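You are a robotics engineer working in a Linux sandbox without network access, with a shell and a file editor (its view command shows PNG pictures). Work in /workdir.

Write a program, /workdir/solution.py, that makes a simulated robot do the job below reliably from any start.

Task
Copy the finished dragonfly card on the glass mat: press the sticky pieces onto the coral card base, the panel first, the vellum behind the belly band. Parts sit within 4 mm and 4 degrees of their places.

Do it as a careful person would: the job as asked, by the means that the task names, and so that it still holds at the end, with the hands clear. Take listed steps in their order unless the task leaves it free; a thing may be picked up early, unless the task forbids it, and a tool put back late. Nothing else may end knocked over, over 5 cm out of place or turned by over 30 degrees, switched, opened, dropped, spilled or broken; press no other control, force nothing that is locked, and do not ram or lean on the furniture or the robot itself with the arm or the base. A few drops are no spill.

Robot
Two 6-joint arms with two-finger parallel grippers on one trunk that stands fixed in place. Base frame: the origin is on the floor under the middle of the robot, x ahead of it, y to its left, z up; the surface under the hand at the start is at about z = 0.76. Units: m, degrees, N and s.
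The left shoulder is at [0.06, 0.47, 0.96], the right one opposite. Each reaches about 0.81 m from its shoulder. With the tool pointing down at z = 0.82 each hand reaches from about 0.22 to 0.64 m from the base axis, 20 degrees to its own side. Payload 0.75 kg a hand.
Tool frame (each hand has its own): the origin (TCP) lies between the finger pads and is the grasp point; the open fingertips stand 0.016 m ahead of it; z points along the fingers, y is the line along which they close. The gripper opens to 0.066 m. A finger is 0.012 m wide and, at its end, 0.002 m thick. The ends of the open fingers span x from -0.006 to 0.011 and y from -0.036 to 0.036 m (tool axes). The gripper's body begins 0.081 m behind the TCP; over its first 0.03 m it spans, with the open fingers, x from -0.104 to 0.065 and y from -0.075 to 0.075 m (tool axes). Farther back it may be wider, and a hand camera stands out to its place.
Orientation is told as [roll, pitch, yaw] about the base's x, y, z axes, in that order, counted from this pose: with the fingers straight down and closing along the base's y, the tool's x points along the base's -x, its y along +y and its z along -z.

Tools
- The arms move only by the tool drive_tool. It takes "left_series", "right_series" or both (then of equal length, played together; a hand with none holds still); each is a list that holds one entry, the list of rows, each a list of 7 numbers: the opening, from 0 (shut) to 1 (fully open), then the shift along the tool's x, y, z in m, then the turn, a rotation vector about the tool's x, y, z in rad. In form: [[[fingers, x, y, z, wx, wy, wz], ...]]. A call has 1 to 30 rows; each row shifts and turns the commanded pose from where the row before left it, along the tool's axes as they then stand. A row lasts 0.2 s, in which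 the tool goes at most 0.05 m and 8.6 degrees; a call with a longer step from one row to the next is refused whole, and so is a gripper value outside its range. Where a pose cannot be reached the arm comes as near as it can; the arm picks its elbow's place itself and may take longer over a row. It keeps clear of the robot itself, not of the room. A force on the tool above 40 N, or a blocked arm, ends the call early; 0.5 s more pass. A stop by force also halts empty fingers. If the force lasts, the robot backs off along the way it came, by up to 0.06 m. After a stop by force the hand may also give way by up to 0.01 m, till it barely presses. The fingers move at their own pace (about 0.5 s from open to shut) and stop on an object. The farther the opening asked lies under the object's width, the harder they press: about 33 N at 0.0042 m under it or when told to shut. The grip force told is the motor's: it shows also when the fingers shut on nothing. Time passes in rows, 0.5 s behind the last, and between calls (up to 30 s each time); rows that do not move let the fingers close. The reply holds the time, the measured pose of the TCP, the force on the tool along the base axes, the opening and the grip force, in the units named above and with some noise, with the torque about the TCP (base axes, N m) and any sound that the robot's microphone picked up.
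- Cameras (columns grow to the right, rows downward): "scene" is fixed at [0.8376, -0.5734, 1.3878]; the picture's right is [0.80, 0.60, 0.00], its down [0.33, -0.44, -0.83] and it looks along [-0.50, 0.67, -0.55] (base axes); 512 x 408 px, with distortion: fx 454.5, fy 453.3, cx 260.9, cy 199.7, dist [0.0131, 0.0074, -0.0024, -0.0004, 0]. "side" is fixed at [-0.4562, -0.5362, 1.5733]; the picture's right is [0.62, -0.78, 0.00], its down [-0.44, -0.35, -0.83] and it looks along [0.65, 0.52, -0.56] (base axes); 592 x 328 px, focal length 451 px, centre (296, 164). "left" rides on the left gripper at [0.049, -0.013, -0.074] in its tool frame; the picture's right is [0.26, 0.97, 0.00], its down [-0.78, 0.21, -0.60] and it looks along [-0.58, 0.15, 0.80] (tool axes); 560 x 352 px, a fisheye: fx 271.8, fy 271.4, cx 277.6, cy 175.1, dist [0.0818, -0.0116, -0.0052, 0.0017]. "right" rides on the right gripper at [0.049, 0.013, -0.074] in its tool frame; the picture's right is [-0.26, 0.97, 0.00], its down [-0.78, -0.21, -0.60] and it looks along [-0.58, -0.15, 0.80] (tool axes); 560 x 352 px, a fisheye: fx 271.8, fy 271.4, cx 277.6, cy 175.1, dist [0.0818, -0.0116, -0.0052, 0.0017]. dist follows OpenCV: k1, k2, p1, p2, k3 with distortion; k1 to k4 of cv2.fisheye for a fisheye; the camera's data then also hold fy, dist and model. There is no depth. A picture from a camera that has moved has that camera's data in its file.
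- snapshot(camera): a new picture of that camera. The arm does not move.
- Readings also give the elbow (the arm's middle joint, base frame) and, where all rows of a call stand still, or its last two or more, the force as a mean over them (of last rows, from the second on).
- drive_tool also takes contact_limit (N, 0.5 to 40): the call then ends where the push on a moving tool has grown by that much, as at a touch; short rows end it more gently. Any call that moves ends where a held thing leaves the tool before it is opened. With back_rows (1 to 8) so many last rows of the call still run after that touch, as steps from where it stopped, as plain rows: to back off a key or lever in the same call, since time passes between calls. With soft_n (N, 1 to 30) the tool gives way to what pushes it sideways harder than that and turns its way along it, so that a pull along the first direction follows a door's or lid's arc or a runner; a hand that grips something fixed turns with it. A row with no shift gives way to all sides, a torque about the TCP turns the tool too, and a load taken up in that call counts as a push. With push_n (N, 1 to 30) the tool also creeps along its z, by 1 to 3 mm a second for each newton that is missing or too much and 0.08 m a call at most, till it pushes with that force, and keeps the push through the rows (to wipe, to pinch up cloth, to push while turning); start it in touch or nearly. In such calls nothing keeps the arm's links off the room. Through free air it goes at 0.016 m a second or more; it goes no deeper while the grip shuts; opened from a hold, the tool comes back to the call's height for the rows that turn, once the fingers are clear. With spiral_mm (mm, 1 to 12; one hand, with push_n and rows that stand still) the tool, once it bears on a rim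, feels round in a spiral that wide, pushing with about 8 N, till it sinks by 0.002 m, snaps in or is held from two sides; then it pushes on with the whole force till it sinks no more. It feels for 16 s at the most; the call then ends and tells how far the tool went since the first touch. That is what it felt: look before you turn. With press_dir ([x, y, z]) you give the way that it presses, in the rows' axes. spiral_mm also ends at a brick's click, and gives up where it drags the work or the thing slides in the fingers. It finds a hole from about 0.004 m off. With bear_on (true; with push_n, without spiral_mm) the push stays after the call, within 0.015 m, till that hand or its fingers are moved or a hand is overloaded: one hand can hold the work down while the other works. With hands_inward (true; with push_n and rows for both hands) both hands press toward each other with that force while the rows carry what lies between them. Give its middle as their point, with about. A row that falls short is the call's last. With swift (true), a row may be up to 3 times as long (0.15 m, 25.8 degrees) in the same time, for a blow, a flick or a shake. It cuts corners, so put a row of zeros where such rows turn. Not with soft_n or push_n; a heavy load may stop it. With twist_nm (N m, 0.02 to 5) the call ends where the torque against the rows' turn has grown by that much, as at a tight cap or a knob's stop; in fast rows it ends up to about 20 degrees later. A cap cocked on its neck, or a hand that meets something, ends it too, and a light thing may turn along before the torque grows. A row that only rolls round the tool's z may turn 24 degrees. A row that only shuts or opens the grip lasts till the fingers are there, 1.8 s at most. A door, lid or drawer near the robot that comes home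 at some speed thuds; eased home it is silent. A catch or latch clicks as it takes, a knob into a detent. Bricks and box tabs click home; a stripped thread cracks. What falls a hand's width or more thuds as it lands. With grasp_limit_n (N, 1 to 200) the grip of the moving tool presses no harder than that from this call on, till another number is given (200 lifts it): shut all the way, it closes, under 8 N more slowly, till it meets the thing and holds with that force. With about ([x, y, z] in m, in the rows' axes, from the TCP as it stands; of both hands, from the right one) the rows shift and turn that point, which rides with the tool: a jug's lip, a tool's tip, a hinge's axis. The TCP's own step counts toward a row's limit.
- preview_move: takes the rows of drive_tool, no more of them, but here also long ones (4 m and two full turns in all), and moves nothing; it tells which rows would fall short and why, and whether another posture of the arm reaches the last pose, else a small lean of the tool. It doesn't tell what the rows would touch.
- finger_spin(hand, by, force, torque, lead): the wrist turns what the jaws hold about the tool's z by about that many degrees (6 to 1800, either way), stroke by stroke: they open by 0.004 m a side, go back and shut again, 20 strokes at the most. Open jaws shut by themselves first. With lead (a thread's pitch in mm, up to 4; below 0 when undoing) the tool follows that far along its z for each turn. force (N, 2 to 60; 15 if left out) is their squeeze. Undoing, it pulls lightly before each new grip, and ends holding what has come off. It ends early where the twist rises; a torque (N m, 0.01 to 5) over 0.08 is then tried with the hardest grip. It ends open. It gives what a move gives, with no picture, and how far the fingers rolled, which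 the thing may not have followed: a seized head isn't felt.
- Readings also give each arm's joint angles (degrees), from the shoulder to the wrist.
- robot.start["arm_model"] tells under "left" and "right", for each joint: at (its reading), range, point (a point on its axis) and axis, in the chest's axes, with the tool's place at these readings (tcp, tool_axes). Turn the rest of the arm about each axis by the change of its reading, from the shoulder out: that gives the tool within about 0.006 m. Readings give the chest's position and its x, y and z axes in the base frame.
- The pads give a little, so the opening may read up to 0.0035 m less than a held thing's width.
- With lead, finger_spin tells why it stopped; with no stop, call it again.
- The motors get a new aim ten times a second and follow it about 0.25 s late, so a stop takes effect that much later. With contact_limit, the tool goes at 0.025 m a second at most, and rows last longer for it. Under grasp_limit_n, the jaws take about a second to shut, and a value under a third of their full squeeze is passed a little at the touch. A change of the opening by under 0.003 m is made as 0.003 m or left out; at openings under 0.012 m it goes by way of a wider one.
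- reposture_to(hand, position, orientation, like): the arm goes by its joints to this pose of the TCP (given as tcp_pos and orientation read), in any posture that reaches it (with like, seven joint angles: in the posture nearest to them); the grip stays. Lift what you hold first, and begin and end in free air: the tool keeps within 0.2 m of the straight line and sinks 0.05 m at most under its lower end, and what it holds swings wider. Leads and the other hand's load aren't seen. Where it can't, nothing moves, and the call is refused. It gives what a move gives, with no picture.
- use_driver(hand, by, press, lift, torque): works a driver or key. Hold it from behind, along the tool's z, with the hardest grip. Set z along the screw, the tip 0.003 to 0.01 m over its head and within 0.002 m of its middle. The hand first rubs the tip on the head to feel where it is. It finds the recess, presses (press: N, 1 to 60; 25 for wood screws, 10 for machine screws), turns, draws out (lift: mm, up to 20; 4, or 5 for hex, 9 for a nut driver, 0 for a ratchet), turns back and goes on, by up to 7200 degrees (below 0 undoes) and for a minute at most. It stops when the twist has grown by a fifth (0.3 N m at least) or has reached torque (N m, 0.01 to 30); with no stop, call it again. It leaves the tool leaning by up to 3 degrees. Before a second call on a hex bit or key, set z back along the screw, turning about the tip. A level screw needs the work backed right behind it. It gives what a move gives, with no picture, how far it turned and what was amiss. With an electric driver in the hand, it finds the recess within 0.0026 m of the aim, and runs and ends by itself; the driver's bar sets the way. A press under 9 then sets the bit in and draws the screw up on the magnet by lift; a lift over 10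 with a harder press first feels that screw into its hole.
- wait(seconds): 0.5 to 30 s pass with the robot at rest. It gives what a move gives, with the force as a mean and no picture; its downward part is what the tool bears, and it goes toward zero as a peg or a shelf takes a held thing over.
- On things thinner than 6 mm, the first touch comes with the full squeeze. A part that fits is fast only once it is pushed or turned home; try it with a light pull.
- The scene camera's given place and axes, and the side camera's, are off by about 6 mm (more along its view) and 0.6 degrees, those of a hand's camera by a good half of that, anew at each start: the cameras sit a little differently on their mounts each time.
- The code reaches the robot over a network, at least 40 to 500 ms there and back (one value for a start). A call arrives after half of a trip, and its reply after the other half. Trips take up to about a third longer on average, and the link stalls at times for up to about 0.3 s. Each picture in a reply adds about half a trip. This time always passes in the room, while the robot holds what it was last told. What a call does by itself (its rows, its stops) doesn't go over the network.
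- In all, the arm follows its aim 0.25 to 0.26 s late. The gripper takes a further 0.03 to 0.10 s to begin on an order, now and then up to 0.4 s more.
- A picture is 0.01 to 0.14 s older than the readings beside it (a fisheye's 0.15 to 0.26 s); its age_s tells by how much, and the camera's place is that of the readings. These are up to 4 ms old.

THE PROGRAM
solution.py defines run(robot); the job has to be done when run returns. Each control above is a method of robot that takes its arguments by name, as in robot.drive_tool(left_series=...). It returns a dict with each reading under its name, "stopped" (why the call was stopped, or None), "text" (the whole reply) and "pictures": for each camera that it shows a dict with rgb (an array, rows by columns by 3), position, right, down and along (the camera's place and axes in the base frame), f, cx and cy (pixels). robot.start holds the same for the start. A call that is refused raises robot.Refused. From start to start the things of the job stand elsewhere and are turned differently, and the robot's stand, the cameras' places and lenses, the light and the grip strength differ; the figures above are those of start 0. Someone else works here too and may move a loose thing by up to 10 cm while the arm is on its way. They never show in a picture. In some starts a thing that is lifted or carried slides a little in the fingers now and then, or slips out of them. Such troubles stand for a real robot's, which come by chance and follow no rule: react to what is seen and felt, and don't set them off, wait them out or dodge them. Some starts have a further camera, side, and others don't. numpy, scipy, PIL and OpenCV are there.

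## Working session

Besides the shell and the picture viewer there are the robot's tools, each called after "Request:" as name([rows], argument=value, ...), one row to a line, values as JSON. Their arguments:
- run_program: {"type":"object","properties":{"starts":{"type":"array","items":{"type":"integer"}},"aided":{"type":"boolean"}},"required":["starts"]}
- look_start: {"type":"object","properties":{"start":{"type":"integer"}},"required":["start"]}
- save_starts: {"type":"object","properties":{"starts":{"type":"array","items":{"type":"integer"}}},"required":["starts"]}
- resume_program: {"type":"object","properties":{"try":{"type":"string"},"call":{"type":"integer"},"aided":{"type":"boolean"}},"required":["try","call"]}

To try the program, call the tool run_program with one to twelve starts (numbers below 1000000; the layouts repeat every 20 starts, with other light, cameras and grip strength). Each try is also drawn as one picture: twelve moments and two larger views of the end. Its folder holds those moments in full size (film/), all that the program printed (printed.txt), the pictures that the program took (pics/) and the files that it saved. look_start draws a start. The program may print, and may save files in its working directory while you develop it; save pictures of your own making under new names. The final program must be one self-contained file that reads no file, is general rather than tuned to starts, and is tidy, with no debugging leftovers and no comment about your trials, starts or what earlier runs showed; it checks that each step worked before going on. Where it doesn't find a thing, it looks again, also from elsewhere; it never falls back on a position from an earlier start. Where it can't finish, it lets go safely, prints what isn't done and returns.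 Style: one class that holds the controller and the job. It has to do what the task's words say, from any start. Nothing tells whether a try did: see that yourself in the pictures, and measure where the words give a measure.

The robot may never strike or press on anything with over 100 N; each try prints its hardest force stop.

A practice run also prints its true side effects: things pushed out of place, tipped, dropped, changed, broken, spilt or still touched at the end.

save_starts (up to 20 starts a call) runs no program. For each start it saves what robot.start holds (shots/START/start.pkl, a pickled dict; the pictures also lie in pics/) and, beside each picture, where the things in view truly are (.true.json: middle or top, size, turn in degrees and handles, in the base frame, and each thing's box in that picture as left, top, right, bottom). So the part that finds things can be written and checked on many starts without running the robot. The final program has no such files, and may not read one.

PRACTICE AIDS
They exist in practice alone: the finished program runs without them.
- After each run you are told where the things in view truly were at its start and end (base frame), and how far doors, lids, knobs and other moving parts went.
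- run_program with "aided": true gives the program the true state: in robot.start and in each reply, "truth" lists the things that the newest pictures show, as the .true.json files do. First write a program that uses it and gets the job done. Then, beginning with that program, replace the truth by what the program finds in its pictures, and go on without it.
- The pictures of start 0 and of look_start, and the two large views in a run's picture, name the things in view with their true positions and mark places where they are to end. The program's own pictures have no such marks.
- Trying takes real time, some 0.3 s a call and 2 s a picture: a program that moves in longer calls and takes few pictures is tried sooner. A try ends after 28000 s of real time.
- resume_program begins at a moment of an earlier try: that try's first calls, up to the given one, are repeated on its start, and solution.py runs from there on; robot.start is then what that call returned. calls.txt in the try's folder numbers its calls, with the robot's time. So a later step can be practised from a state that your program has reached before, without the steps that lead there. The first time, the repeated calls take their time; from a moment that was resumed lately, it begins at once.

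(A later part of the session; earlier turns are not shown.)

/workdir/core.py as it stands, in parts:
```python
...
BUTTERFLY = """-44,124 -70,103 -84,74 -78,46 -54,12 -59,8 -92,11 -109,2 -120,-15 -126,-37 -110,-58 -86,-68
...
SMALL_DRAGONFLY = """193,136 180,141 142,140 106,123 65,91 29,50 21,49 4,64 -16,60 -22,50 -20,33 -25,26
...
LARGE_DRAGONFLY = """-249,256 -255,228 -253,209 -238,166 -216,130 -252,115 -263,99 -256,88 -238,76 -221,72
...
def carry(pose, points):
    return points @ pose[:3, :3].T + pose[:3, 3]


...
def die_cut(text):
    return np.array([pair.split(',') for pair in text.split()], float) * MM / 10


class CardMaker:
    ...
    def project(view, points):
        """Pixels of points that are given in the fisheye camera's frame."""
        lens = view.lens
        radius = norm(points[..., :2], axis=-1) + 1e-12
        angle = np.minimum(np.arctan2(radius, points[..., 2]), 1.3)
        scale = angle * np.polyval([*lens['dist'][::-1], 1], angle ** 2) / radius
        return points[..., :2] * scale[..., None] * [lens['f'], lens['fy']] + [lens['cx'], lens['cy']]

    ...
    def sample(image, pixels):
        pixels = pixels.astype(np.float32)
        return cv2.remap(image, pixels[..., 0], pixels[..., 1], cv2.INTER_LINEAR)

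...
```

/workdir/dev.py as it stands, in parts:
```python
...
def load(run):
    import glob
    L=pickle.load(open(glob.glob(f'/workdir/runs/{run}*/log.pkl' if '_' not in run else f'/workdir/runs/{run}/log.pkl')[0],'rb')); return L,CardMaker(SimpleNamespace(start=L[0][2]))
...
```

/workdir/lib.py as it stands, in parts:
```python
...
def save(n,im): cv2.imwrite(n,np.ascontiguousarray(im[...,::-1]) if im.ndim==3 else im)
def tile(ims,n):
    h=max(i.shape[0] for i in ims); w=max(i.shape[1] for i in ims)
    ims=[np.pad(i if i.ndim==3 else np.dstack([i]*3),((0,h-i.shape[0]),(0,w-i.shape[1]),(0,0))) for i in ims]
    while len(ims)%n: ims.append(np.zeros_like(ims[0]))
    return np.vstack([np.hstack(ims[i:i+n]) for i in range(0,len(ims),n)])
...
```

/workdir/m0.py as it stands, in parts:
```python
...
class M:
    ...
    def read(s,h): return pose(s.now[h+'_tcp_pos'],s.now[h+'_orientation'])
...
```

```bash
cd /workdir; cat dev.py; echo ------; cat e11.py; echo ------; cat e12.py
```

```text
import pickle, json
np.set_printoptions(precision=2, suppress=True, linewidth=200)
def rpy_of(T): return Rotation.from_matrix(T[:3,:3]*[-1,1,-1]).as_euler('xyz',degrees=True)
def show(T): return np.r_[T[:3,3]*1e3,Rotation.from_matrix(T[:3,:3]).as_euler('xyz',degrees=True)]
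def showt(T): return np.r_[T[:3,3]*1e3,rpy_of(T)]
def mmdeg(g): return np.r_[g[:3]/MM,g[3:]/DEG]
def overlay(m,view,things,k=2):
    im=cv2.resize(view.lens['rgb'],None,fx=k,fy=k,interpolation=cv2.INTER_CUBIC)
    for t in things:
        t=m.fingers(view) if t=='fingers' else m.things[t]
        for u in m.project(view,carry(inv(m.camera(view))@m.seen_at(view,t),t.points)):
            cv2.circle(im,tuple(int(round(v*k+(k-1)/2)) for v in u),1,(0,255,0),-1)
    return im
class Spy:
    def __init__(s,robot): s.r=robot; s.start=robot.start; s.Refused=robot.Refused; s.log=[('start',{},robot.start,None)]; s.m=None; s.truth={}; s.note(robot.start)
    def note(s,r):
        for t in r.get('truth') or []: s.truth[t['name']]=t
    def __getattr__(s,n):
        def call(**kw):
            r=getattr(s.r,n)(**kw); s.note(r)
            st={h:dict(aim=a.aim.copy(),way=a.way.copy(),slack=a.slack.copy(),offsets=a.offsets.copy(),mount=a.mount.copy()) for h,a in s.m.arms.items()} if s.m else None
            if st: st['things']={n:(t.pose.copy(),t.holder) for n,t in s.m.things.items()}
            s.log.append((n,kw,r,st))
            if r.get('stopped'): print('STOPPED',len(s.log)-1,r['stopped'])
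            return r
        return call
    def dump(s): pickle.dump(s.log,open('log.pkl','wb'))
TN={'card':'coral card base','board':'topper board','panel':'embossed coral panel','vellum':'vellum strip','band':'pearled belly band','label':'sentiment label','butterfly':'die-cut butterfly','small dragonfly':'small dragonfly','large dragonfly':'large dragonfly'}
def tr(spy,n):
    t=spy.truth.get(TN[n]); return t and (t['centre'],t['yaw'],t['tilt'],t['foot_top_z'])
_n=[0]
def keep(m,view,things,tag=''):
    _n[0]+=1; cv2.imwrite('o%02d_%s.png'%(_n[0],tag),overlay(m,view,things)[...,::-1])
def level(x,y,z,yaw=-90): return shift(x,y,z)@turn(z=yaw*DEG)
FLAT=np.array([10*MM,10*MM,0.1*MM,0.05*DEG,0.05*DEG,3*DEG])
SEAT={'vellum':(0,-75,16),'band':(0,-20,16.3),'label':(55,35,18.3),'butterfly':(98,-50,19.8),'small dragonfly':(52,84,19.8),'large dragonfly':(-52,56,19.8)}
def resync(m,h,pos,ori):
    T=tool_pose(pos,ori); q=m.inverse(h,T,m.angles(h)); like=np.insert(np.degrees(q),2,0)
    m.now=m.robot.reposture_to(hand=h,position=list(pos),orientation=list(ori),like=like.tolist()); m.arms[h].aim=T
def survey_right(m):
    h='right'
    resync(m,h,[.38,-.24,.98],[0,30,-90])
    v=m.snap(h); print('fingers',m.align_camera(v),m.last)
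    sc,P=m.search(v,m.things['board'],level(.39,-.25,.766),(.2,.1),np.arange(-20,21,3)*DEG,2*MM)
    m.put('board',P,FLAT); print('board',sc,m.fit(v,m.things['board'],13),m.last,show(m.where('board')))
    keep(m,v,['board','fingers'],'survey')
def lean(T,tip=30,yaw=0):
    # tool pose over a level frame T (local x right, y away): closing along local y, fingers lean to the left
    return T@turn(z=(90+yaw)*DEG)@tool_pose([0,0,0],[0,tip,-90])
TIP=np.array([-1.7,0,15.6])*MM
def rows_to(m,h,goals,grip):
    a=m.arms[h]; q=m.angles(h); aim=a.aim; rows=[]
    for G in goals:
        e=m.inverse(h,G,q)
        for x in np.linspace(q,e,int(np.abs(e-q).max()/(10*DEG))+2)[1:]:
            T=m.forward(h,x)[0]; rows.append([grip,*map(float,step_of(inv(aim)@T))]); aim=T
        q=e
    return rows
def pinch(P,pitch,psi=0,side=1):
    # P: level frame at the pinch point, y away from the robot; fingers point along +y, pitched down
    return P@turn(x=-pitch*DEG)@turn(z=psi*DEG)@frame(np.array([[-side,0,0],[0,0,side],[0,1,0]],float).T,[0,0,0])
def load(run):
    import glob
    L=pickle.load(open(glob.glob(f'/workdir/runs/{run}*/log.pkl' if '_' not in run else f'/workdir/runs/{run}/log.pkl')[0],'rb')); return L,CardMaker(SimpleNamespace(start=L[0][2]))
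def restore(m,L,i,j=None):
    m.now=[r for n,k,r,s in L[:i+1] if 'left_tcp_pos' in r][-1]; st=L[i if j is None else j][3]
    for h,a in m.arms.items():
        for k,v in st[h].items(): setattr(a,k,v.copy())
    for n,(p,hd) in st['things'].items(): m.things[n].pose=p.copy(); m.things[n].holder=hd
    if L[i][0]=='snapshot' and L[i][1]['camera'] in HANDS:
        h=L[i][1]['camera']; return m.make_view(h,L[i][2]['pictures'][h])
def snaps(L): return [i for i,l in enumerate(L) if l[0]=='snapshot']
STIFF=np.array([43,130,227,10,37,10.])
def push(m,h,force,tipv=TIP,hold=3):
    a=m.arms[h]; q=m.angles(h); T,J=m.forward(h,q+a.offsets); F=np.array([0,0,-force]); dq=J.T@np.r_[F,np.cross(T[:3,:3]@tipv,F)]/STIFF
    m.follow(h,[q+dq*k for k in (.33,.66,1)]+[q+dq]*hold,free=False)
    print(' push',force,np.degrees(dq),'moved',mmdeg(m.gap(T,m.tool(h))),m.now.get(h+'_mean force'))
def survey_card(m,h='right'):
    m.travel(h,tool_pose([.40,.0,.96],[0,30,-90])); v=m.snap(h); m.fit(v,m.fingers(v),4)
    sc,P=m.search(v,m.things['card'],level(.40,0,.778),(.16,.08),np.arange(-9,10,3)*DEG,2*MM)
    m.put('card',P,FLAT); print('card',sc,m.fit(v,m.things['card'],13),m.last,show(m.where('card'))); keep(m,v,['card'],'card')
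def tipat(P,tip=30,yaw=0): return lean(P,tip,yaw)@shift(*-TIP)
def flat(P):
    return shift(*P[:3,3])@turn(z=np.arctan2(P[1,0],P[0,0]))
def grasp(m,n,opening,depth,force,off=(0,0),yaw=0,tip=30,look=True):
    h='right'; m.set_grip(h,opening); G=lambda dz:tipat(flat(m.where(n))@shift(off[0]*MM,off[1]*MM,dz),tip,yaw)
    m.line(h,G(.03),25*MM); m.line(h,G(.012))
    v=m.snap(h); ok=m.fit(v,m.things[n],6); print(n,'hover',ok,m.last,show(m.where(n)))
    if look: keep(m,v,['fingers',n],'hover')
    m.settle(h,G(.008)); m.line(h,G(-depth),4*MM); m.settle(h,G(-depth),tries=2); print(' down',mmdeg(m.gap(G(-depth),m.tool(h))))
    w=m.set_grip(h,0,force); print(' first',w); w=m.set_grip(h,0,force); print(' grip',w,m.now[h+'_grasp_force'])
    m.put(n,inv(m.tool(h))@m.where(n),FLAT*[.2,.2,5,40,40,1],h)
    m.line(h,shift(z=.025)@m.tool(h),5*MM)
    v=m.snap(h); ok=m.fit(v,m.things[n],9); print(' lifted',ok,m.last,show(m.where(n)),m.now[h+'_gripper_width'],tr(m.robot,n))
    if look: keep(m,v,['fingers',n],'lift')
    return ok
def lay(m,n,goal,opening,gap):
    h='right'; G=lambda dz:goal()@shift(z=dz)@inv(m.things[n].pose)
    m.line(h,G(.03),25*MM); m.line(h,G(.012)); v=m.snap(h); print(' over',m.fit(v,m.things['card'],6),m.last,m.fit(v,m.things[n],4),m.last); keep(m,v,['card',n],'over')
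    m.settle(h,G(.008)); m.line(h,G(gap),3*MM); print(' down',mmdeg(m.gap(G(gap),m.tool(h))))
    m.set_grip(h,opening); m.put(n,goal(),FLAT*[.3,.3,5,1,1,1]); m.line(h,shift(z=.025)@m.tool(h),5*MM)
    v=m.snap(h); m.fit(v,m.things['card'],4); print(' laid',m.fit(v,m.things[n],9),m.last,show(inv(goal())@m.where(n)),tr(m.robot,n)); keep(m,v,['card',n],'laid')
def press(m,P,force,tip=30,yaw=0):
    h='right'; m.set_grip(h,0,5); G=lambda dz:tipat(P@shift(z=dz),tip,yaw)
    m.line(h,G(.012),25*MM); m.settle(h,G(.005)); m.line(h,G(-.002),2*MM,free=False); print(' touch',mmdeg(m.gap(G(0),m.tool(h))),m.now.get(h+'_mean force'))
    push(m,h,force); m.line(h,G(.02),5*MM)
def hook(P,theta,phi,opening,radius=.123,L=.010,gap=0):
    # P: the panel lying flat (top face); its left edge is raised by theta about a line radius to the right of it
    E=P@shift(x=-.0615+radius*(1-np.cos(theta*DEG)),z=-.002+radius*np.sin(theta*DEG))@turn(z=-90*DEG)
    return pinch(E,phi,0,-1)@shift(-.0034,-opening/2+gap,-(.0157-L))
def route(m,h,poses,free=True):
    off=m.arms[h].offsets; q=m.angles(h)+off; path=[]
    for T in poses: q=m.inverse(h,T,q); path.append(q-off)
    return m.follow(h,path,free)
def both(m,tag,things=('panel','card')):
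    for h in HANDS: keep(m,m.snap(h),things,tag+h)
    print(tag,tr(m.robot,'panel'),m.now['left_gripper_width'],m.now['left_grasp_force'])
def panel_low(m,spy):
    h='left'
    resync(m,'left',[.39,.27,.99],[0,30,90])
    survey_right(m); survey_card(m)
    v=m.snap(h); print('fingers',m.align_camera(v),m.last)
    sc,P=m.search(v,m.things['panel'],level(.39,.24,.8),(.16,.08),np.arange(-21,22,3)*DEG,2*MM,['card'])
    m.put('panel',P,FLAT); print('panel',sc,m.fit(v,m.things['panel'],13),m.last,m.fit(v,m.things['card'],9),m.last,show(m.where('panel')))
    m.travel('right',lean(m.where('card')@shift(.10,0,.15),52))
    P=m.where('panel'); m.travel(h,lean(P@shift(0.05,0,.13),30,180)); v=m.snap(h); print(m.fit(v,m.things['panel'],9),m.last,m.fit(m.without(v,'panel'),m.things['card'],6),m.last)
    d=.024; R=.111
    m.travel(h,shift(y=.02,z=.07)@hook(P,0,40,d)); v=m.snap(h); print(m.fit(v,m.things['panel'],9),m.last)
    m.set_grip(h,d); P=m.where('panel')
    m.line(h,hook(P,0,32,d,R,L=-.012,gap=.005)); v=m.snap(h); print(m.fit(v,m.things['panel'],6),m.last); P=m.where('panel'); print(show(P))
    m.settle(h,hook(P,0,32,d,R,L=-.008,gap=.003)); m.line(h,hook(P,0,32,d,R,gap=.002),5*MM); m.settle(h,hook(P,0,32,d,R,gap=.002))
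    route(m,h,[hook(P,t,32,d,R) for t in np.linspace(0,18,9)])
    m.set_grip(h,0,5)
    T=hook(P,32,32,.002,R); m.line(h,shift(z=.03)@T,6*MM); m.set_grip(h,0,15)
    m.put('panel',inv(T)@P@shift(x=R-.0615,z=-.002)@turn(y=32*DEG)@shift(x=.0615-R,z=.002),[.003,.002,.0005,1*DEG,1*DEG,2*DEG],h)
    m.things['panel'].colour=np.float32([.3,-1,0]); C=lambda:m.where('card')@shift(z=.002)
    tilted=lambda dz:C()@shift(x=.0615,z=-.002+dz)@turn(y=32*DEG)@shift(x=-.0615,z=.002)@inv(m.things['panel'].pose)
    m.line(h,tilted(.05),25*MM); m.line(h,tilted(.008))
    for i in range(2):
        v=m.snap('right'); print(m.fit(m.without(v,'panel'),m.things['card'],4),m.last,m.fit(v,m.things['panel'],9-5*i),m.last,show(inv(C())@m.where('panel')),tr(spy,'panel')); keep(m,v,['panel','card'],'over')
        m.settle(h,tilted(.004))
    m.line(h,tilted(0),3*MM)
    edge=carry(m.things['panel'].pose,np.array([-.0615,0,-.002])); print('edge',edge*1e3)
    P=C()@shift(y=-(edge[0]-.0034)*0); L=.0157-edge[2]; d=.02
    m.set_grip(h,d)
    th=np.degrees(np.arcsin((L*np.sin(50*DEG)+.002)/.123))
    route(m,h,[hook(P,32+(th-32)*t,32+18*t,d,L=L) for t in np.linspace(0,1,16)])
    m.put('panel',C()@shift(x=.0615,z=-.002)@turn(y=th*DEG)@shift(x=-.0615,z=.002),[.002,.002,.0005,.2*DEG,.5*DEG,2*DEG])
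    v=m.snap('right'); print('low',m.fit(m.without(v,'panel'),m.things['card'],4),m.last,m.fit(v,m.things['panel'],4),m.last,show(inv(C())@m.where('panel')),tr(spy,'panel')); keep(m,v,['panel','card'],'low')
------
def run(robot):
    spy=Spy(robot); m=CardMaker(spy); spy.m=m; h='left'
    try:
        panel_low(m,spy)
        r='right'; m.set_grip(r,0,5); G=lambda dz:tipat(flat(m.where('panel')@shift(x=.052))@shift(z=dz),35)
        m.travel(r,G(.03)); m.line(r,G(.01)); v=m.snap(r); print(m.fit(m.without(v,'panel'),m.things['card'],4),m.last,m.fit(v,m.things['panel'],4),m.last,show(inv(m.where('card'))@m.where('panel'))); keep(m,v,['panel','card'],'hold')
        m.settle(r,G(.004)); m.line(r,G(-.001),2*MM,free=False); push(m,r,2); both(m,'held')
        for i in range(4):
            m.line(h,shift(y=.004)@m.tool(h),2*MM);  m.snap('right'); print(tr(spy,'panel'),m.now['left_ft_force'],showt(m.tool(h)))
        both(m,'out')
        m.line(h,shift(y=.02,z=.08)@m.tool(h)); m.line(r,G(.05)); m.put('panel',m.where('card')@shift(z=.002),FLAT*[.3,.3,1,1,1,1])
        v=m.snap('right'); print(m.fit(v,m.things['card'],4),m.last,m.fit(v,m.things['panel'],4),m.last,show(inv(m.where('card'))@m.where('panel')),tr(spy,'panel')); keep(m,v,['panel','card'],'end')
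    finally: spy.dump()
------
PLACE={'vellum':(0,-44,2.5),'band':(0,-44,3.2),'large dragonfly':(-28.5,-31,6.5),'small dragonfly':(31.4,12,6),'label':(34,48.5,4.6),'butterfly':(-30.9,57.3,6)}
def run(robot):
    spy=Spy(robot); m=CardMaker(spy); spy.m=m; h='right'
    try:
        resync(m,'left',[.33,.36,1.0],[0,0,0])
        survey_right(m); survey_card(m)
        for n,op,depth,yaw,tip in (('vellum',.04,.002,0,30),('band',.04,.002,0,30),('large dragonfly',.066,.003,0,30),('small dragonfly',.045,.003,0,30),('butterfly',.042,.003,-30,35)):
            m.set_grip(h,.066); m.line(h,shift(z=.03)@m.tool(h),25*MM)
            m.travel(h,lean(m.where('board')@shift(SEAT[n][0]*MM,SEAT[n][1]*MM,.1))); v=m.snap(h); m.fit(v,m.things['board'],9)
            m.put(n,m.where('board')@shift(*np.array(SEAT[n])*MM),FLAT*[.1,.1,2,1,1,.5])
            grasp(m,n,op,depth,3,yaw=yaw,tip=tip)
            goal=lambda:m.where('card')@shift(*np.array(PLACE[n])*MM-[0,0,.002])
            lay(m,n,goal,min(.066,m.now[h+'_gripper_width']+.012),.001)
    finally: spy.dump()
```

View /workdir/start0/pics/000_scene.png

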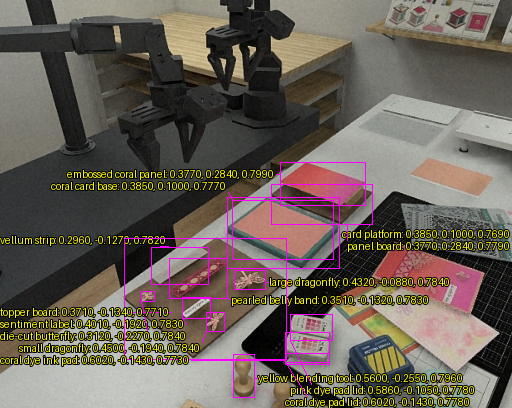

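```bash
cd /workdir; ls runs; cat runs/018*/printed.txt; cat sheet.py; cat lay.py; ls runs/018*/; cat shots/0/pics/*scene*.true.json 2>/dev/null | head -c 5000 || ls shots/0
```

```text
002_start1
003_start0
004_start0
005_start0
006_start0
007_start0
008_start0
009_start0
010_start0
011_start0
012_start0
013_start0
014_start0
015_start0
016_start0
017_start0
018_start0
fingers True (92, 102, 102)
board 0.3220837712287903 True (87, 89, 176) [ 365.11 -134.97  766.     -0.      0.    -94.76]
card 0.6198132038116455 True (120, 121, 156) [384.67  94.86 778.    -0.     0.   -89.4 ]
vellum hover True (138, 138, 148) [ 297.06 -128.99  782.13   -0.     -0.01  -94.87]
 down [ 0.18 -0.71 -0.24 -0.23 -0.12  0.04]
 first 0.0268
 grip 0.0268 3.4
STOPPED 18 stopped in row 7 (right hand): the held thing left the tool; the commanded pose is now the measured one
 lifted False (31, 84, 148) [ 299.23 -130.73  806.16    0.38    0.06  -95.23] 0.0103 ([0.297, -0.128, 0.782], -95.0, 0, [0.782, 0.783])
 over False (38, 38, 156) False (0, 54, 148)
 down [-0.53 -0.47  0.85 -0.2   0.22 -0.15]
 laid False (13, 122, 148) [ 0.5  -0.16  0.02 -0.   -0.    0.22] ([0.297, -0.128, 0.782], -95.0, 0, [0.782, 0.783])
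band hover True (141, 141, 148) [ 351.54 -133.42  782.36    0.     -0.    -95.46]
 down [ 0.49 -0.29  0.1   0.21  0.02 -0.1 ]
 first 0.0264
 grip 0.0264 4.4
 lifted True (106, 107, 148) [ 352.75 -132.08  808.47    0.48    0.77  -95.69] 0.0264 ([0.353, -0.131, 0.81], -95.0, 1, [0.809, 0.811])
 over True (45, 48, 156) True (107, 108, 148)
 down [-0.26 -0.67  0.   -0.28  0.15  0.34]
 laid True (148, 148, 148) [-0.03 -0.32 -0.8   0.01  0.    0.4 ] ([0.341, 0.1, 0.778], -90.0, 0, [0.778, 0.779])
large dragonfly hover True (113, 117, 117) [431.48 -88.31 785.95  -0.    -0.   -95.33]
 down [-0.51  0.25 -0.38 -0.08 -0.06 -0.14]
 first 0.0446
 grip 0.0446 4.2
STOPPED 78 stopped in row 4 (right hand): the held thing left the tool; the commanded pose is now the measured one
 lifted False (29, 103, 117) [433.19 -88.74 800.35   0.29   0.11 -95.53] 0.0276 ([0.432, -0.089, 0.784], -95.0, 0, [0.782, 0.786])
 over True (69, 70, 156) False (4, 70, 117)
 down [ 0.2   0.4   1.24  0.19  0.06 -0.  ]
 laid False (11, 113, 117) [-0.13  0.03  0.01 -0.   -0.01  0.01] ([0.432, -0.089, 0.784], -95.0, 0, [0.782, 0.786])
small dragonfly hover True (121, 126, 126) [ 450.34 -194.27  785.88    0.     -0.01  -95.4 ]
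 down [-1.32 -0.32 -1.24 -0.05  0.01  0.3 ]
 first 0.022
 grip 0.022 4.8
 lifted False (23, 111, 126) [ 450.38 -194.47  810.02    0.18    0.17  -95.48] 0.022 ([0.454, -0.195, 0.809], -95.0, 0, [0.807, 0.811])
 over True (49, 50, 156) False (16, 96, 126)
 down [-1.32 -1.9  -1.14 -0.72  0.43  0.34]
 laid True (125, 126, 126) [0.44 2.99 0.22 0.   0.   0.23] ([0.399, 0.068, 0.78], -90.0, 0, [0.778, 0.782])
butterfly hover True (80, 88, 88) [ 313.78 -229.29  785.87    0.01    0.02  -94.8 ]
 down [-0.83 -0.27  0.11 -0.08  0.05  0.11]
 first 0.0186
 grip 0.0186 4.7
 lifted False (25, 54, 88) [ 313.95 -227.44  812.49    0.36    0.18  -94.71] 0.0186 ([0.316, -0.227, 0.811], -94.0, 1, [0.809, 0.814])
Traceback (most recent call last):
  File "solution.py", line 630, in run
    lay(m,n,goal,min(.066,m.now[h+'_gripper_width']+.012),.001)
    ~~~^^^^^^^^^^^^^^^^^^^^^^^^^^^^^^^^^^^^^^^^^^^^^^^^^^^^^^^^
  File "solution.py", line 567, in lay
    m.line(h,G(.03),25*MM); m.line(h,G(.012)); v=m.snap(h); print(' over',m.fit(v,m.things['card'],6),m.last,m.fit(v,m.things[n],4),m.last); keep(m,v,['card',n],'over')
    ~~~~~~^^^^^^^^^^^^^^^^
  File "solution.py", line 235, in line
    angles = self.inverse(hand, pose, angles)
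  File "solution.py", line 153, in inverse
    raise RuntimeError(f'the {hand} hand cannot reach {goal[:3, 3].round(3)}')
RuntimeError: the right hand cannot reach [0.44 0.13 0.82]
import sys,glob,cv2,lib
run=sys.argv[1]; k=float(sys.argv[2]); n=int(sys.argv[3]); pats=sys.argv[4:] or ['o*']
fs=[f for p in pats for f in sorted(glob.glob(f'runs/{run}*/{p}.png'))]
ims=[lib.lab(cv2.resize(cv2.imread(f)[...,::-1],None,fx=k,fy=k,interpolation=cv2.INTER_AREA),f.split('/')[1][-8:]+' '+f.split('/')[-1][:-4]) for f in fs]
lib.save('v/a.png',lib.tile(ims,n)); print(len(fs))
LAY=[[(0.377, 0.284, -90.0), (0.385, 0.1, -90.0), (0.371, -0.134, -95.0)], [(0.385, 0.287, -83.0), (0.385, 0.1, -90.0), (0.356, -0.159, -86.0)], [(0.349, 0.212, -92.0), (0.385, 0.0, -90.0), (0.364, -0.235, -91.0)], [(0.361, 0.217, -93.0), (0.385, 0.0, -90.0), (0.365, -0.23, -82.0)], [(0.421, 0.171, -90.0), (0.435, 0.0, -90.0), (0.41, -0.248, -92.0)], [(0.362, 0.301, -93.0), (0.385, 0.1, -90.0), (0.366, -0.139, -91.0)], [(0.377, 0.312, -90.0), (0.385, 0.1, -90.0), (0.359, -0.157, -90.0)], [(0.41, 0.285, -99.0), (0.435, 0.05, -90.0), (0.416, -0.207, -89.0)], [(0.387, 0.156, -96.0), (0.385, -0.05, -90.0), (0.368, -0.293, -81.0)], [(0.378, 0.287, -90.0), (0.385, 0.1, -90.0), (0.365, -0.13, -87.0)], [(0.377, 0.118, -88.0), (0.385, -0.1, -90.0), (0.358, -0.37, -91.0)], [(0.368, 0.226, -93.0), (0.385, 0.05, -90.0), (0.386, -0.199, -84.0)], [(0.36, 0.224, -90.0), (0.385, 0.0, -90.0), (0.367, -0.23, -82.0)], [(0.369, 0.197, -90.0), (0.385, 0.0, -90.0), (0.359, -0.251, -94.0)], [(0.382, 0.209, -89.0), (0.385, 0.0, -90.0), (0.348, -0.214, -91.0)], [(0.368, 0.329, -93.0), (0.385, 0.1, -90.0), (0.357, -0.134, -90.0)], [(0.366, 0.215, -95.0), (0.385, 0.0, -90.0), (0.359, -0.253, -90.0)], [(0.367, 0.274, -90.0), (0.385, 0.1, -90.0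), (0.361, -0.164, -83.0)], [(0.371, 0.234, -102.0), (0.385, 0.0, -90.0), (0.391, -0.27, -90.0)], [(0.351, 0.301, -87.0), (0.385, 0.1, -90.0), (0.366, -0.181, -84.0)]]
calls.txt
film
film.png
log.pkl
o01_survey.png
o02_card.png
o03_hover.png
o04_lift.png
o05_over.png
o06_laid.png
o07_hover.png
o08_lift.png
o09_over.png
o10_laid.png
o11_hover.png
o12_lift.png
o13_over.png
o14_laid.png
o15_hover.png
o16_lift.png
o17_over.png
o18_laid.png
o19_hover.png
o20_lift.png
pics
printed.txt
solution.py
{"time_s": 0.0, "things": [{"name": "embossed coral panel", "centre": [0.377, 0.284, 0.799], "size": [0.123, 0.173, 0.002], "yaw": -90.0, "tilt": 0, "foot_top_z": [0.798, 0.8], "box": [280, 162, 365, 205]}, {"name": "vellum strip", "centre": [0.296, -0.127, 0.782], "size": [0.123, 0.027, 0.001], "yaw": -95.0, "tilt": 0, "foot_top_z": [0.782, 0.783], "box": [151, 247, 208, 284]}, {"name": "pearled belly band", "centre": [0.351, -0.132, 0.783], "size": [0.123, 0.027, 0.001], "yaw": -95.0, "tilt": 0, "foot_top_z": [0.782, 0.783], "box": [169, 258, 227, 298]}, {"name": "sentiment label", "centre": [0.401, -0.192, 0.783], "size": [0.055, 0.013, 0.003], "yaw": -95.0, "tilt": 0, "foot_top_z": [0.782, 0.785], "box": [182, 297, 210, 318]}, {"name": "die-cut butterfly", "centre": [0.312, -0.227, 0.784], "size": [0.025, 0.025, 0.004], "yaw": -95.0, "tilt": 0, "foot_top_z": [0.782, 0.786], "box": [141, 291, 154, 301]}, {"name": "small dragonfly", "centre": [0.45, -0.194, 0.784], "size": [0.039, 0.028, 0.004], "yaw": -95.0, "tilt": 0, "foot_top_z": [0.782, 0.786], "box": [206, 312, 224, 331]}, {"name": "large dragonfly", "centre": [0.432, -0.088, 0.784], "size": [0.059, 0.053, 0.004], "yaw": -95.0, "tilt": 0, "foot_top_z": [0.782, 0.786], "box": [234, 270, 265, 289]}, {"name": "topper board", "centre":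 [0.371, -0.134, 0.771], "size": [0.24, 0.2, 0.022], "yaw": -95.0, "tilt": 0, "foot_top_z": [0.76, 0.782], "box": [124, 238, 286, 359]}, {"name": "coral card base", "centre": [0.385, 0.1, 0.777], "size": [0.133, 0.181, 0.002], "yaw": -90.0, "tilt": 0, "foot_top_z": [0.776, 0.778], "box": [232, 200, 333, 259]}, {"name": "card platform", "centre": [0.385, 0.1, 0.769], "size": [0.151, 0.199, 0.017], "yaw": -90.0, "tilt": 0, "foot_top_z": [0.76, 0.777], "box": [227, 197, 339, 268]}, {"name": "yellow blending tool", "centre": [0.56, -0.255, 0.796], "size": [0.032, 0.032, 0.073], "yaw": -90.0, "tilt": 0, "foot_top_z": [0.76, 0.833], "box": [233, 354, 254, 397]}, {"name": "pink dye pad lid", "centre": [0.586, -0.105, 0.778], "size": [0.039, 0.068, 0.012], "yaw": -67.0, "tilt": 0, "foot_top_z": [0.772, 0.784], "box": [290, 314, 332, 340]}, {"name": "pink dye ink pad", "centre": [0.586, -0.105, 0.773], "size": [0.039, 0.067, 0.013], "yaw": -67.0, "tilt": 0, "foot_top_z": [0.766, 0.779]}, {"name": "coral dye pad lid", "centre": [0.602, -0.143, 0.778], "size": [0.039, 0.068, 0.012], "yaw": -67.0, "tilt": 0, "foot_top_z": [0.772, 0.784], "box": [285, 332, 329, 362]}, {"name": "panel board", "centre": [0.377, 0.284, 0.779], "size": [0.16, 0.2, 0.038], "yaw": -90.0, "tilt": 0, "foot_top_z": [0.76, 0.798], "box": [271, 184, 372, 224]}, {"name": "coral dye ink pad", "centre": [0.602, -0.143, 0.773], "size": [0.039, 0.067, 0.013], "yaw": -67.0, "tilt": 0, "foot_top_z": [0.766, 0.779], "box": [285, 353, 329, 364]}]}
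```

```bash
cd /workdir; python sheet.py 018 0.75 2 o03* o04* o11* o12*; cat runs/018*/calls.txt | head -30
```

```text
4
1 1.8 s reposture_to
2 3.6 s reposture_to
3 4.1 s snapshot
4 7.8 s drive_tool
5 8.3 s snapshot
6 9.8 s drive_tool
7 11.4 s drive_tool
8 15.4 s drive_tool
9 15.9 s snapshot
10 17.6 s drive_tool
11 19.1 s drive_tool
12 20.7 s drive_tool
13 21.2 s snapshot
14 22.9 s drive_tool
15 24.7 s drive_tool
16 27.4 s drive_tool
17 28.6 s drive_tool
18 31.6 s drive_tool
19 32.1 s snapshot
20 35.6 s drive_tool
21 37.2 s drive_tool
22 37.7 s snapshot
23 39.4 s drive_tool
24 40.8 s drive_tool
25 42.1 s drive_tool
26 43.5 s drive_tool
27 44.9 s drive_tool
28 46.3 s drive_tool
29 47.9 s drive_tool
30 49.7 s drive_tool
```

View /workdir/v/a.png

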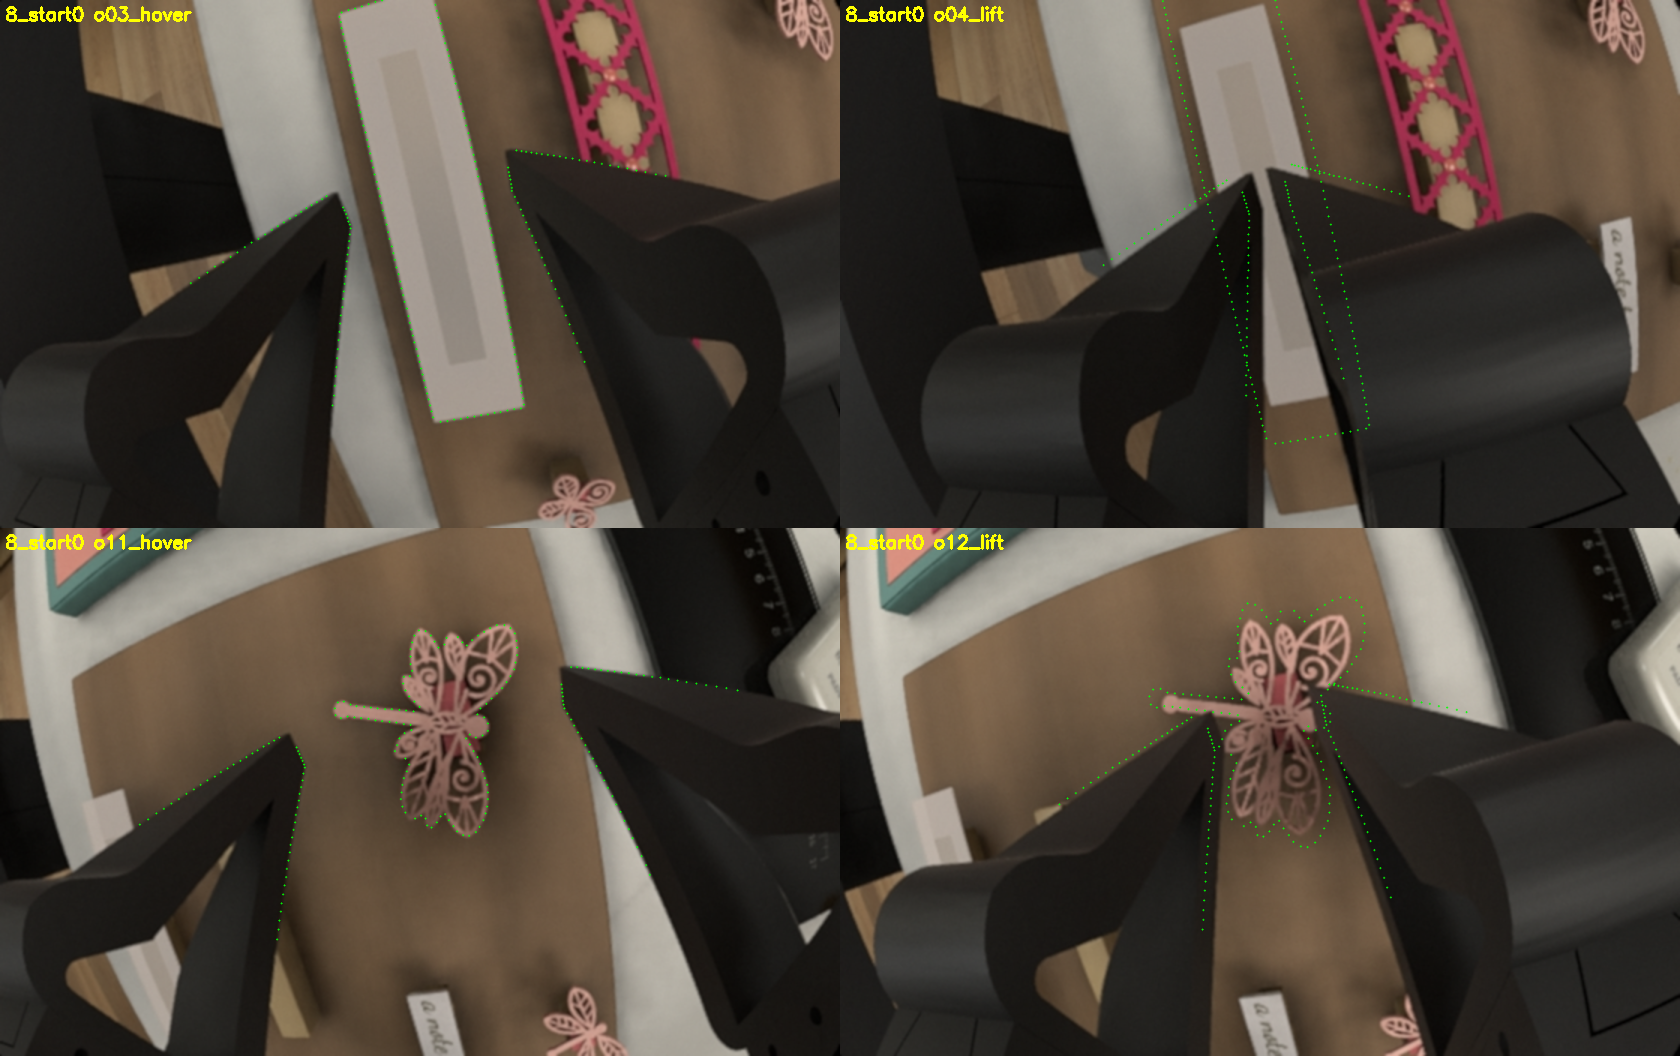

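```bash
cd /workdir; cat > t13.py <<'E'
exec(open('core.py').read()); exec(open('dev.py').read())
from scipy.spatial import ConvexHull
ims=[]
for n,t in (('large',LARGE_DRAGONFLY),('small',SMALL_DRAGONFLY),('butter',BUTTERFLY)):
    c=die_cut(t)*1e3; H=c[ConvexHull(c).vertices]
    im=np.full((600,600,3),255,np.uint8); px=lambda p:np.int32(np.c_[300+p[:,0]*9,300-p[:,1]*9])
    cv2.polylines(im,[px(c)],True,(0,0,255),1); cv2.polylines(im,[px(H)],True,(255,0,0),1); cv2.circle(im,(300,300),3,(0,0,0),-1); ims.append(im)
    M=cv2.moments(np.float32(c)); print(n,'centroid',M['m10']/M['m00'],M['m01']/M['m00'])
    E=np.roll(H,-1,0)-H
    for a,e in zip(H,E):
        if norm(e)>5: print('  edge mid',a+e/2,'len',round(norm(e),1),'dir',round(np.degrees(np.arctan2(e[1],e[0])),1))
cv2.imwrite('v/a.png',np.hstack(ims))
E
python t13.py; cat t7.py; ls v | head -80
```

```text
large centroid -2.217967380467097 3.1964120171010495
  edge mid [  4.15 -19.75] len 36.6 dir 22.3
  edge mid [ 22.95 -10.25] len 6.3 dir 54.0
  edge mid [27.05 -2.9 ] len 10.6 dir 64.9
  edge mid [ 3.9  17.25] len 41.9 dir 156.5
  edge mid [-27.4   12.75] len 20.5 dir -100.7
  edge mid [-22.45 -11.6 ] len 29.6 dir -62.4
small centroid 1.0924186655361146 -0.4821282647937738
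  edge mid [19.35  5.7 ] len 15.8 dir 90.4
  edge mid [-0.05  8.1 ] len 30.8 dir -157.5
  edge mid [-14.45  -8.7 ] len 14.4 dir -46.4
  edge mid [ -0.3 -14.1] len 15.4 dir 0.0
  edge mid [13.3 -8.6] len 16.1 dir 43.0
butter centroid -0.31046510496027857 0.138089636810758
  edge mid [-10.2    2.95] len 9.6 dir -112.0
  edge mid [-6.15 -8.85] len 11.5 dir -32.2
  edge mid [ 6.7  -7.25] len 9.8 dir 47.9
  edge mid [4.7 8.2] len 15.1 dir 149.7
from t6 import *
O,TP=pickle.load(open('v/O.pkl','rb'))
L=pickle.load(open('runs/008_start0/log.pkl','rb'))
W=mk(rpy2R([.54,1.36,-88.52])@R0,[.69845,.14889,.76875]); VM=[]; bias=np.eye(4)
for t,c,r in L:
    if not t.startswith('model'): continue
    p=r['pictures']['left']; f=p['rgb'].astype(np.float32); C=camT(p)
    X,N=rect_edges(.133,.181); X2,N2=rect_edges(.123,.173,z=.0005)
    mask=np.ones(f.shape[:2])
    To,res,M=fit(p,[(X,N,f[...,0]-f[...,1]*.7,25),(X2,N2,-f[...,1],10)],inv(C)@W,np.ones(f.shape[:2]),reaches=(6,4,3,2),prior=(.003,.01))
    fm=notfinger(p['rgb'])
    VM.append((t,p,To,fm)); Wn=C@To
    print(t,len(res),np.median(abs(res)).round(2),Wn[:3,3]*1e3,R2rpy(Wn[:3,:3]@R0))
pickle.dump(VM,open('v/VM.pkl','wb'))


def outline(Q,step=.0007):
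    Q=Q*1e-3;P=[];N=[]
    for a,b in zip(Q,np.roll(Q,-1,0)):
        L=np.linalg.norm(b-a);t=(b-a)/L;k=max(1,int(round(L/step)))
        for i in range(k): P.append([*(a+(b-a)*(i+.5)/k),0]);N.append([t[1],-t[0],0])
    return np.array(P),np.array(N)
init={'butterfly':(-.0343,.0565,.002),'small':(.0322,.0115,.002),'large':(-.028,-.028,.002),'label':(.0335,.048,.002),'band':(0,-.0445,.001)}
ims=[]
for name,c in init.items():
    X0,N0=outline(O[name]) if name in O else rect_edges(*{'label':(.055,.0135),'band':(.123,.027)}[name],step=.001)
    ch=np.float32([0,-1,0] if name=='band' else [0,1,0]); x=np.r_[c,0]
    pts=lambda x:ap(place(x[0],x[1],x[2],np.degrees(x[3])),X0)
    for reach in (4,3,2,2):
        obs=[search(p,p['rgb'].astype(np.float32)@ch,mk_,ap(T,pts(x)),N0@T[:3,:3].T,np.cross(N0,[0,0,1])@T[:3,:3].T,reach,10) for t,p,T,mk_ in VM]
        s=least_squares(lambda x:np.concatenate([((proj_cam(p,ap(T,pts(x)))-m)*n).sum(1)[g] for (t,p,T,_),(m,n,g) in zip(VM,obs)]),x,loss='cauchy',f_scale=.4,x_scale=1e-3); x=s.x
    print(name,x*[1e3,1e3,1e3,57.3],len(s.fun),np.median(abs(s.fun)).round(2))
    if name in O:
        t,p,T,_=VM[{'butterfly':5,'small':4,'large':1}[name]]; im=rectT(p,T,x[:2],.07,.07,.0001,x[2]); q=ap(place(0,0,0,np.degrees(x[3])),X0)
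        for u in q: cv2.circle(im,(int(349.5+u[0]*1e4),int(349.5-u[1]*1e4)),1,(0,255,0))
        ims.append(im[60:640,40:660])
save('v/b.png',np.vstack([cv2.imread('v/a.png')[...,::-1],tile(ims,3)]))
Ls.pkl
O.pkl
V.pkl
VM.pkl
a.png
b.png
fing.pkl
```

View /workdir/v/a.png

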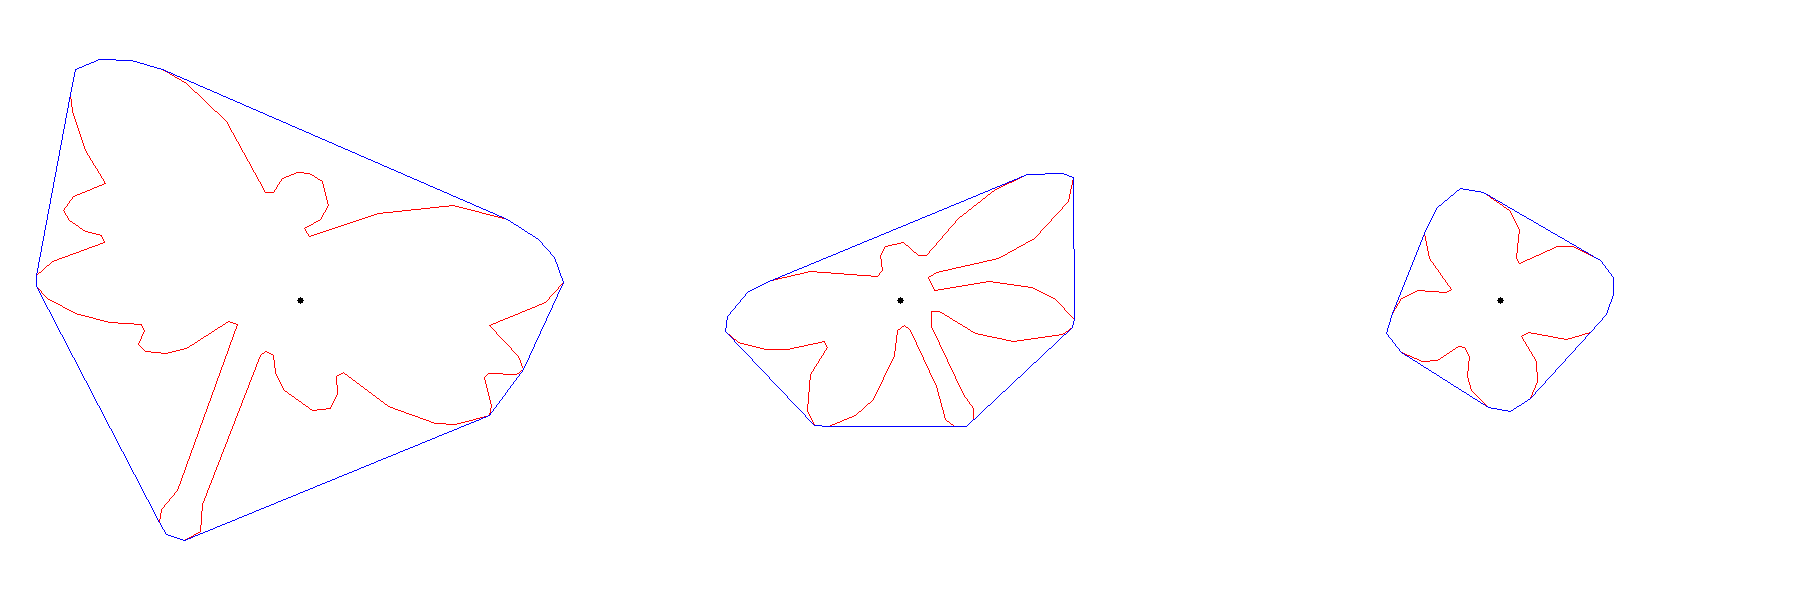

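```bash
cd /workdir; python - <<'E'
import cv2,numpy as np,glob
fs=[glob.glob(f'runs/018*/o{i}*')[0] for i in ('15','16','17','18','19','20')]
ims=[cv2.imread(f)[100:500,300:800] for f in fs]
cv2.imwrite('v/a.png',np.vstack([np.hstack(ims[:3]),np.hstack(ims[3:])]))
E
```

```text
(no output)
```

View /workdir/v/a.png

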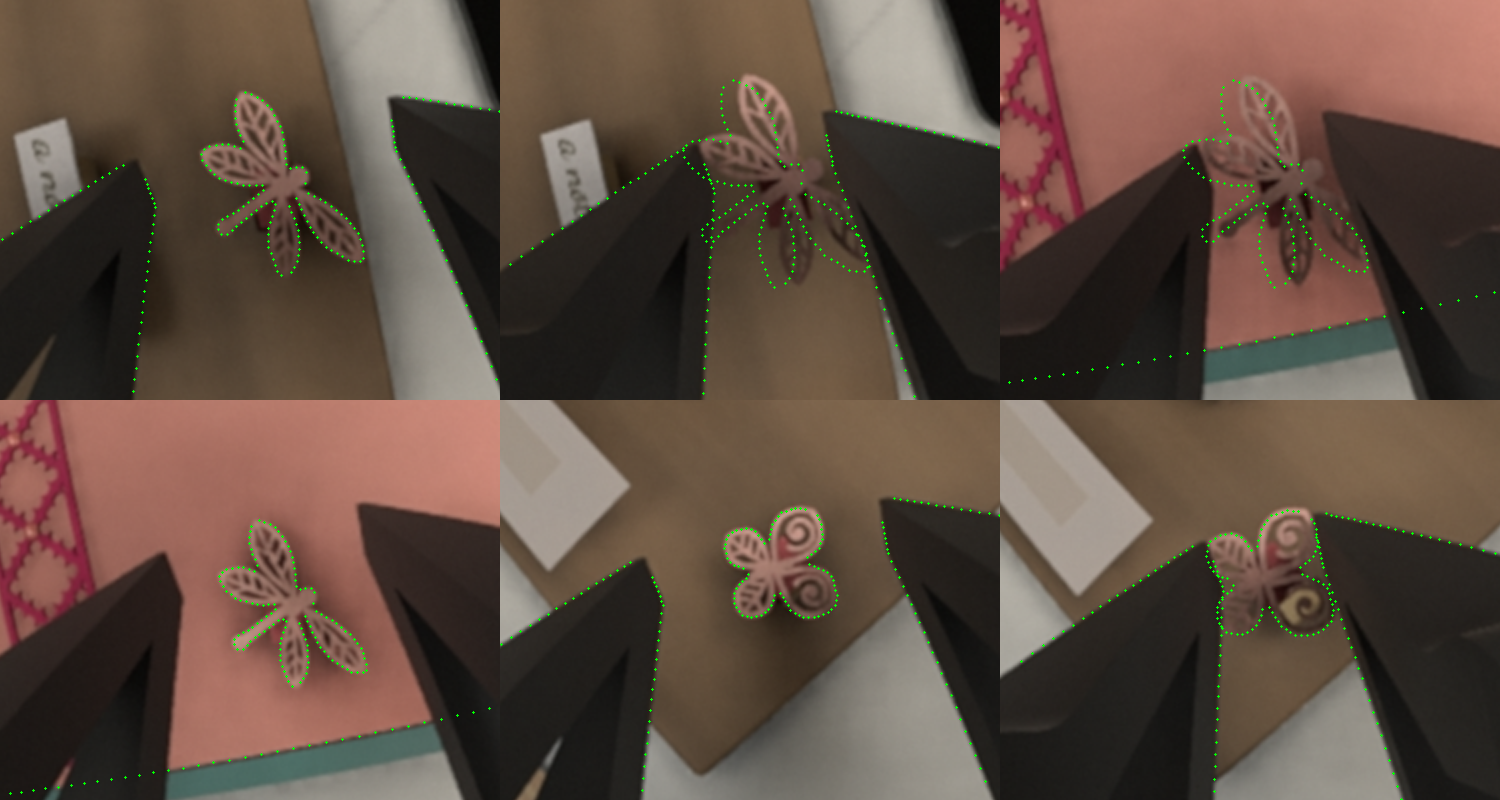

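```bash
cd /workdir; cat > t14.py <<'E'
import lib
exec(open('core.py').read()); exec(open('dev.py').read())
from scipy.optimize import least_squares
VM=pickle.load(open('v/VM.pkl','rb'))
L,m=load('018')
print(len(VM),[t for t,*_ in VM], VM[0][1].keys(), VM[0][3].dtype, VM[0][3].shape)
def rect(p,T,c,w,h,g,z):
    xs=np.arange(-w/2,w/2,g)+c[0]; ys=-np.arange(-h/2,h/2,g)+c[1]
    G=np.stack([*np.meshgrid(xs,ys),np.full((len(ys),len(xs)),z)],-1)
    return m.sample(p['rgb'],m.project(SimpleNamespace(lens=p),carry(T,G)))
ims=[rect(p,T,(0,0),.15,.2,.0004,.002) for t,p,T,_ in VM]
lib.save('v/a.png',lib.tile(ims,4))
E
python t14.py
```

```text
8 ['model0', 'model1', 'model2', 'model3', 'model4', 'model5', 'model6', 'model7'] dict_keys(['position', 'right', 'down', 'along', 'f', 'cx', 'cy', 'fy', 'dist', 'model', 'age_s', 'rgb']) uint8 (352, 560)
```

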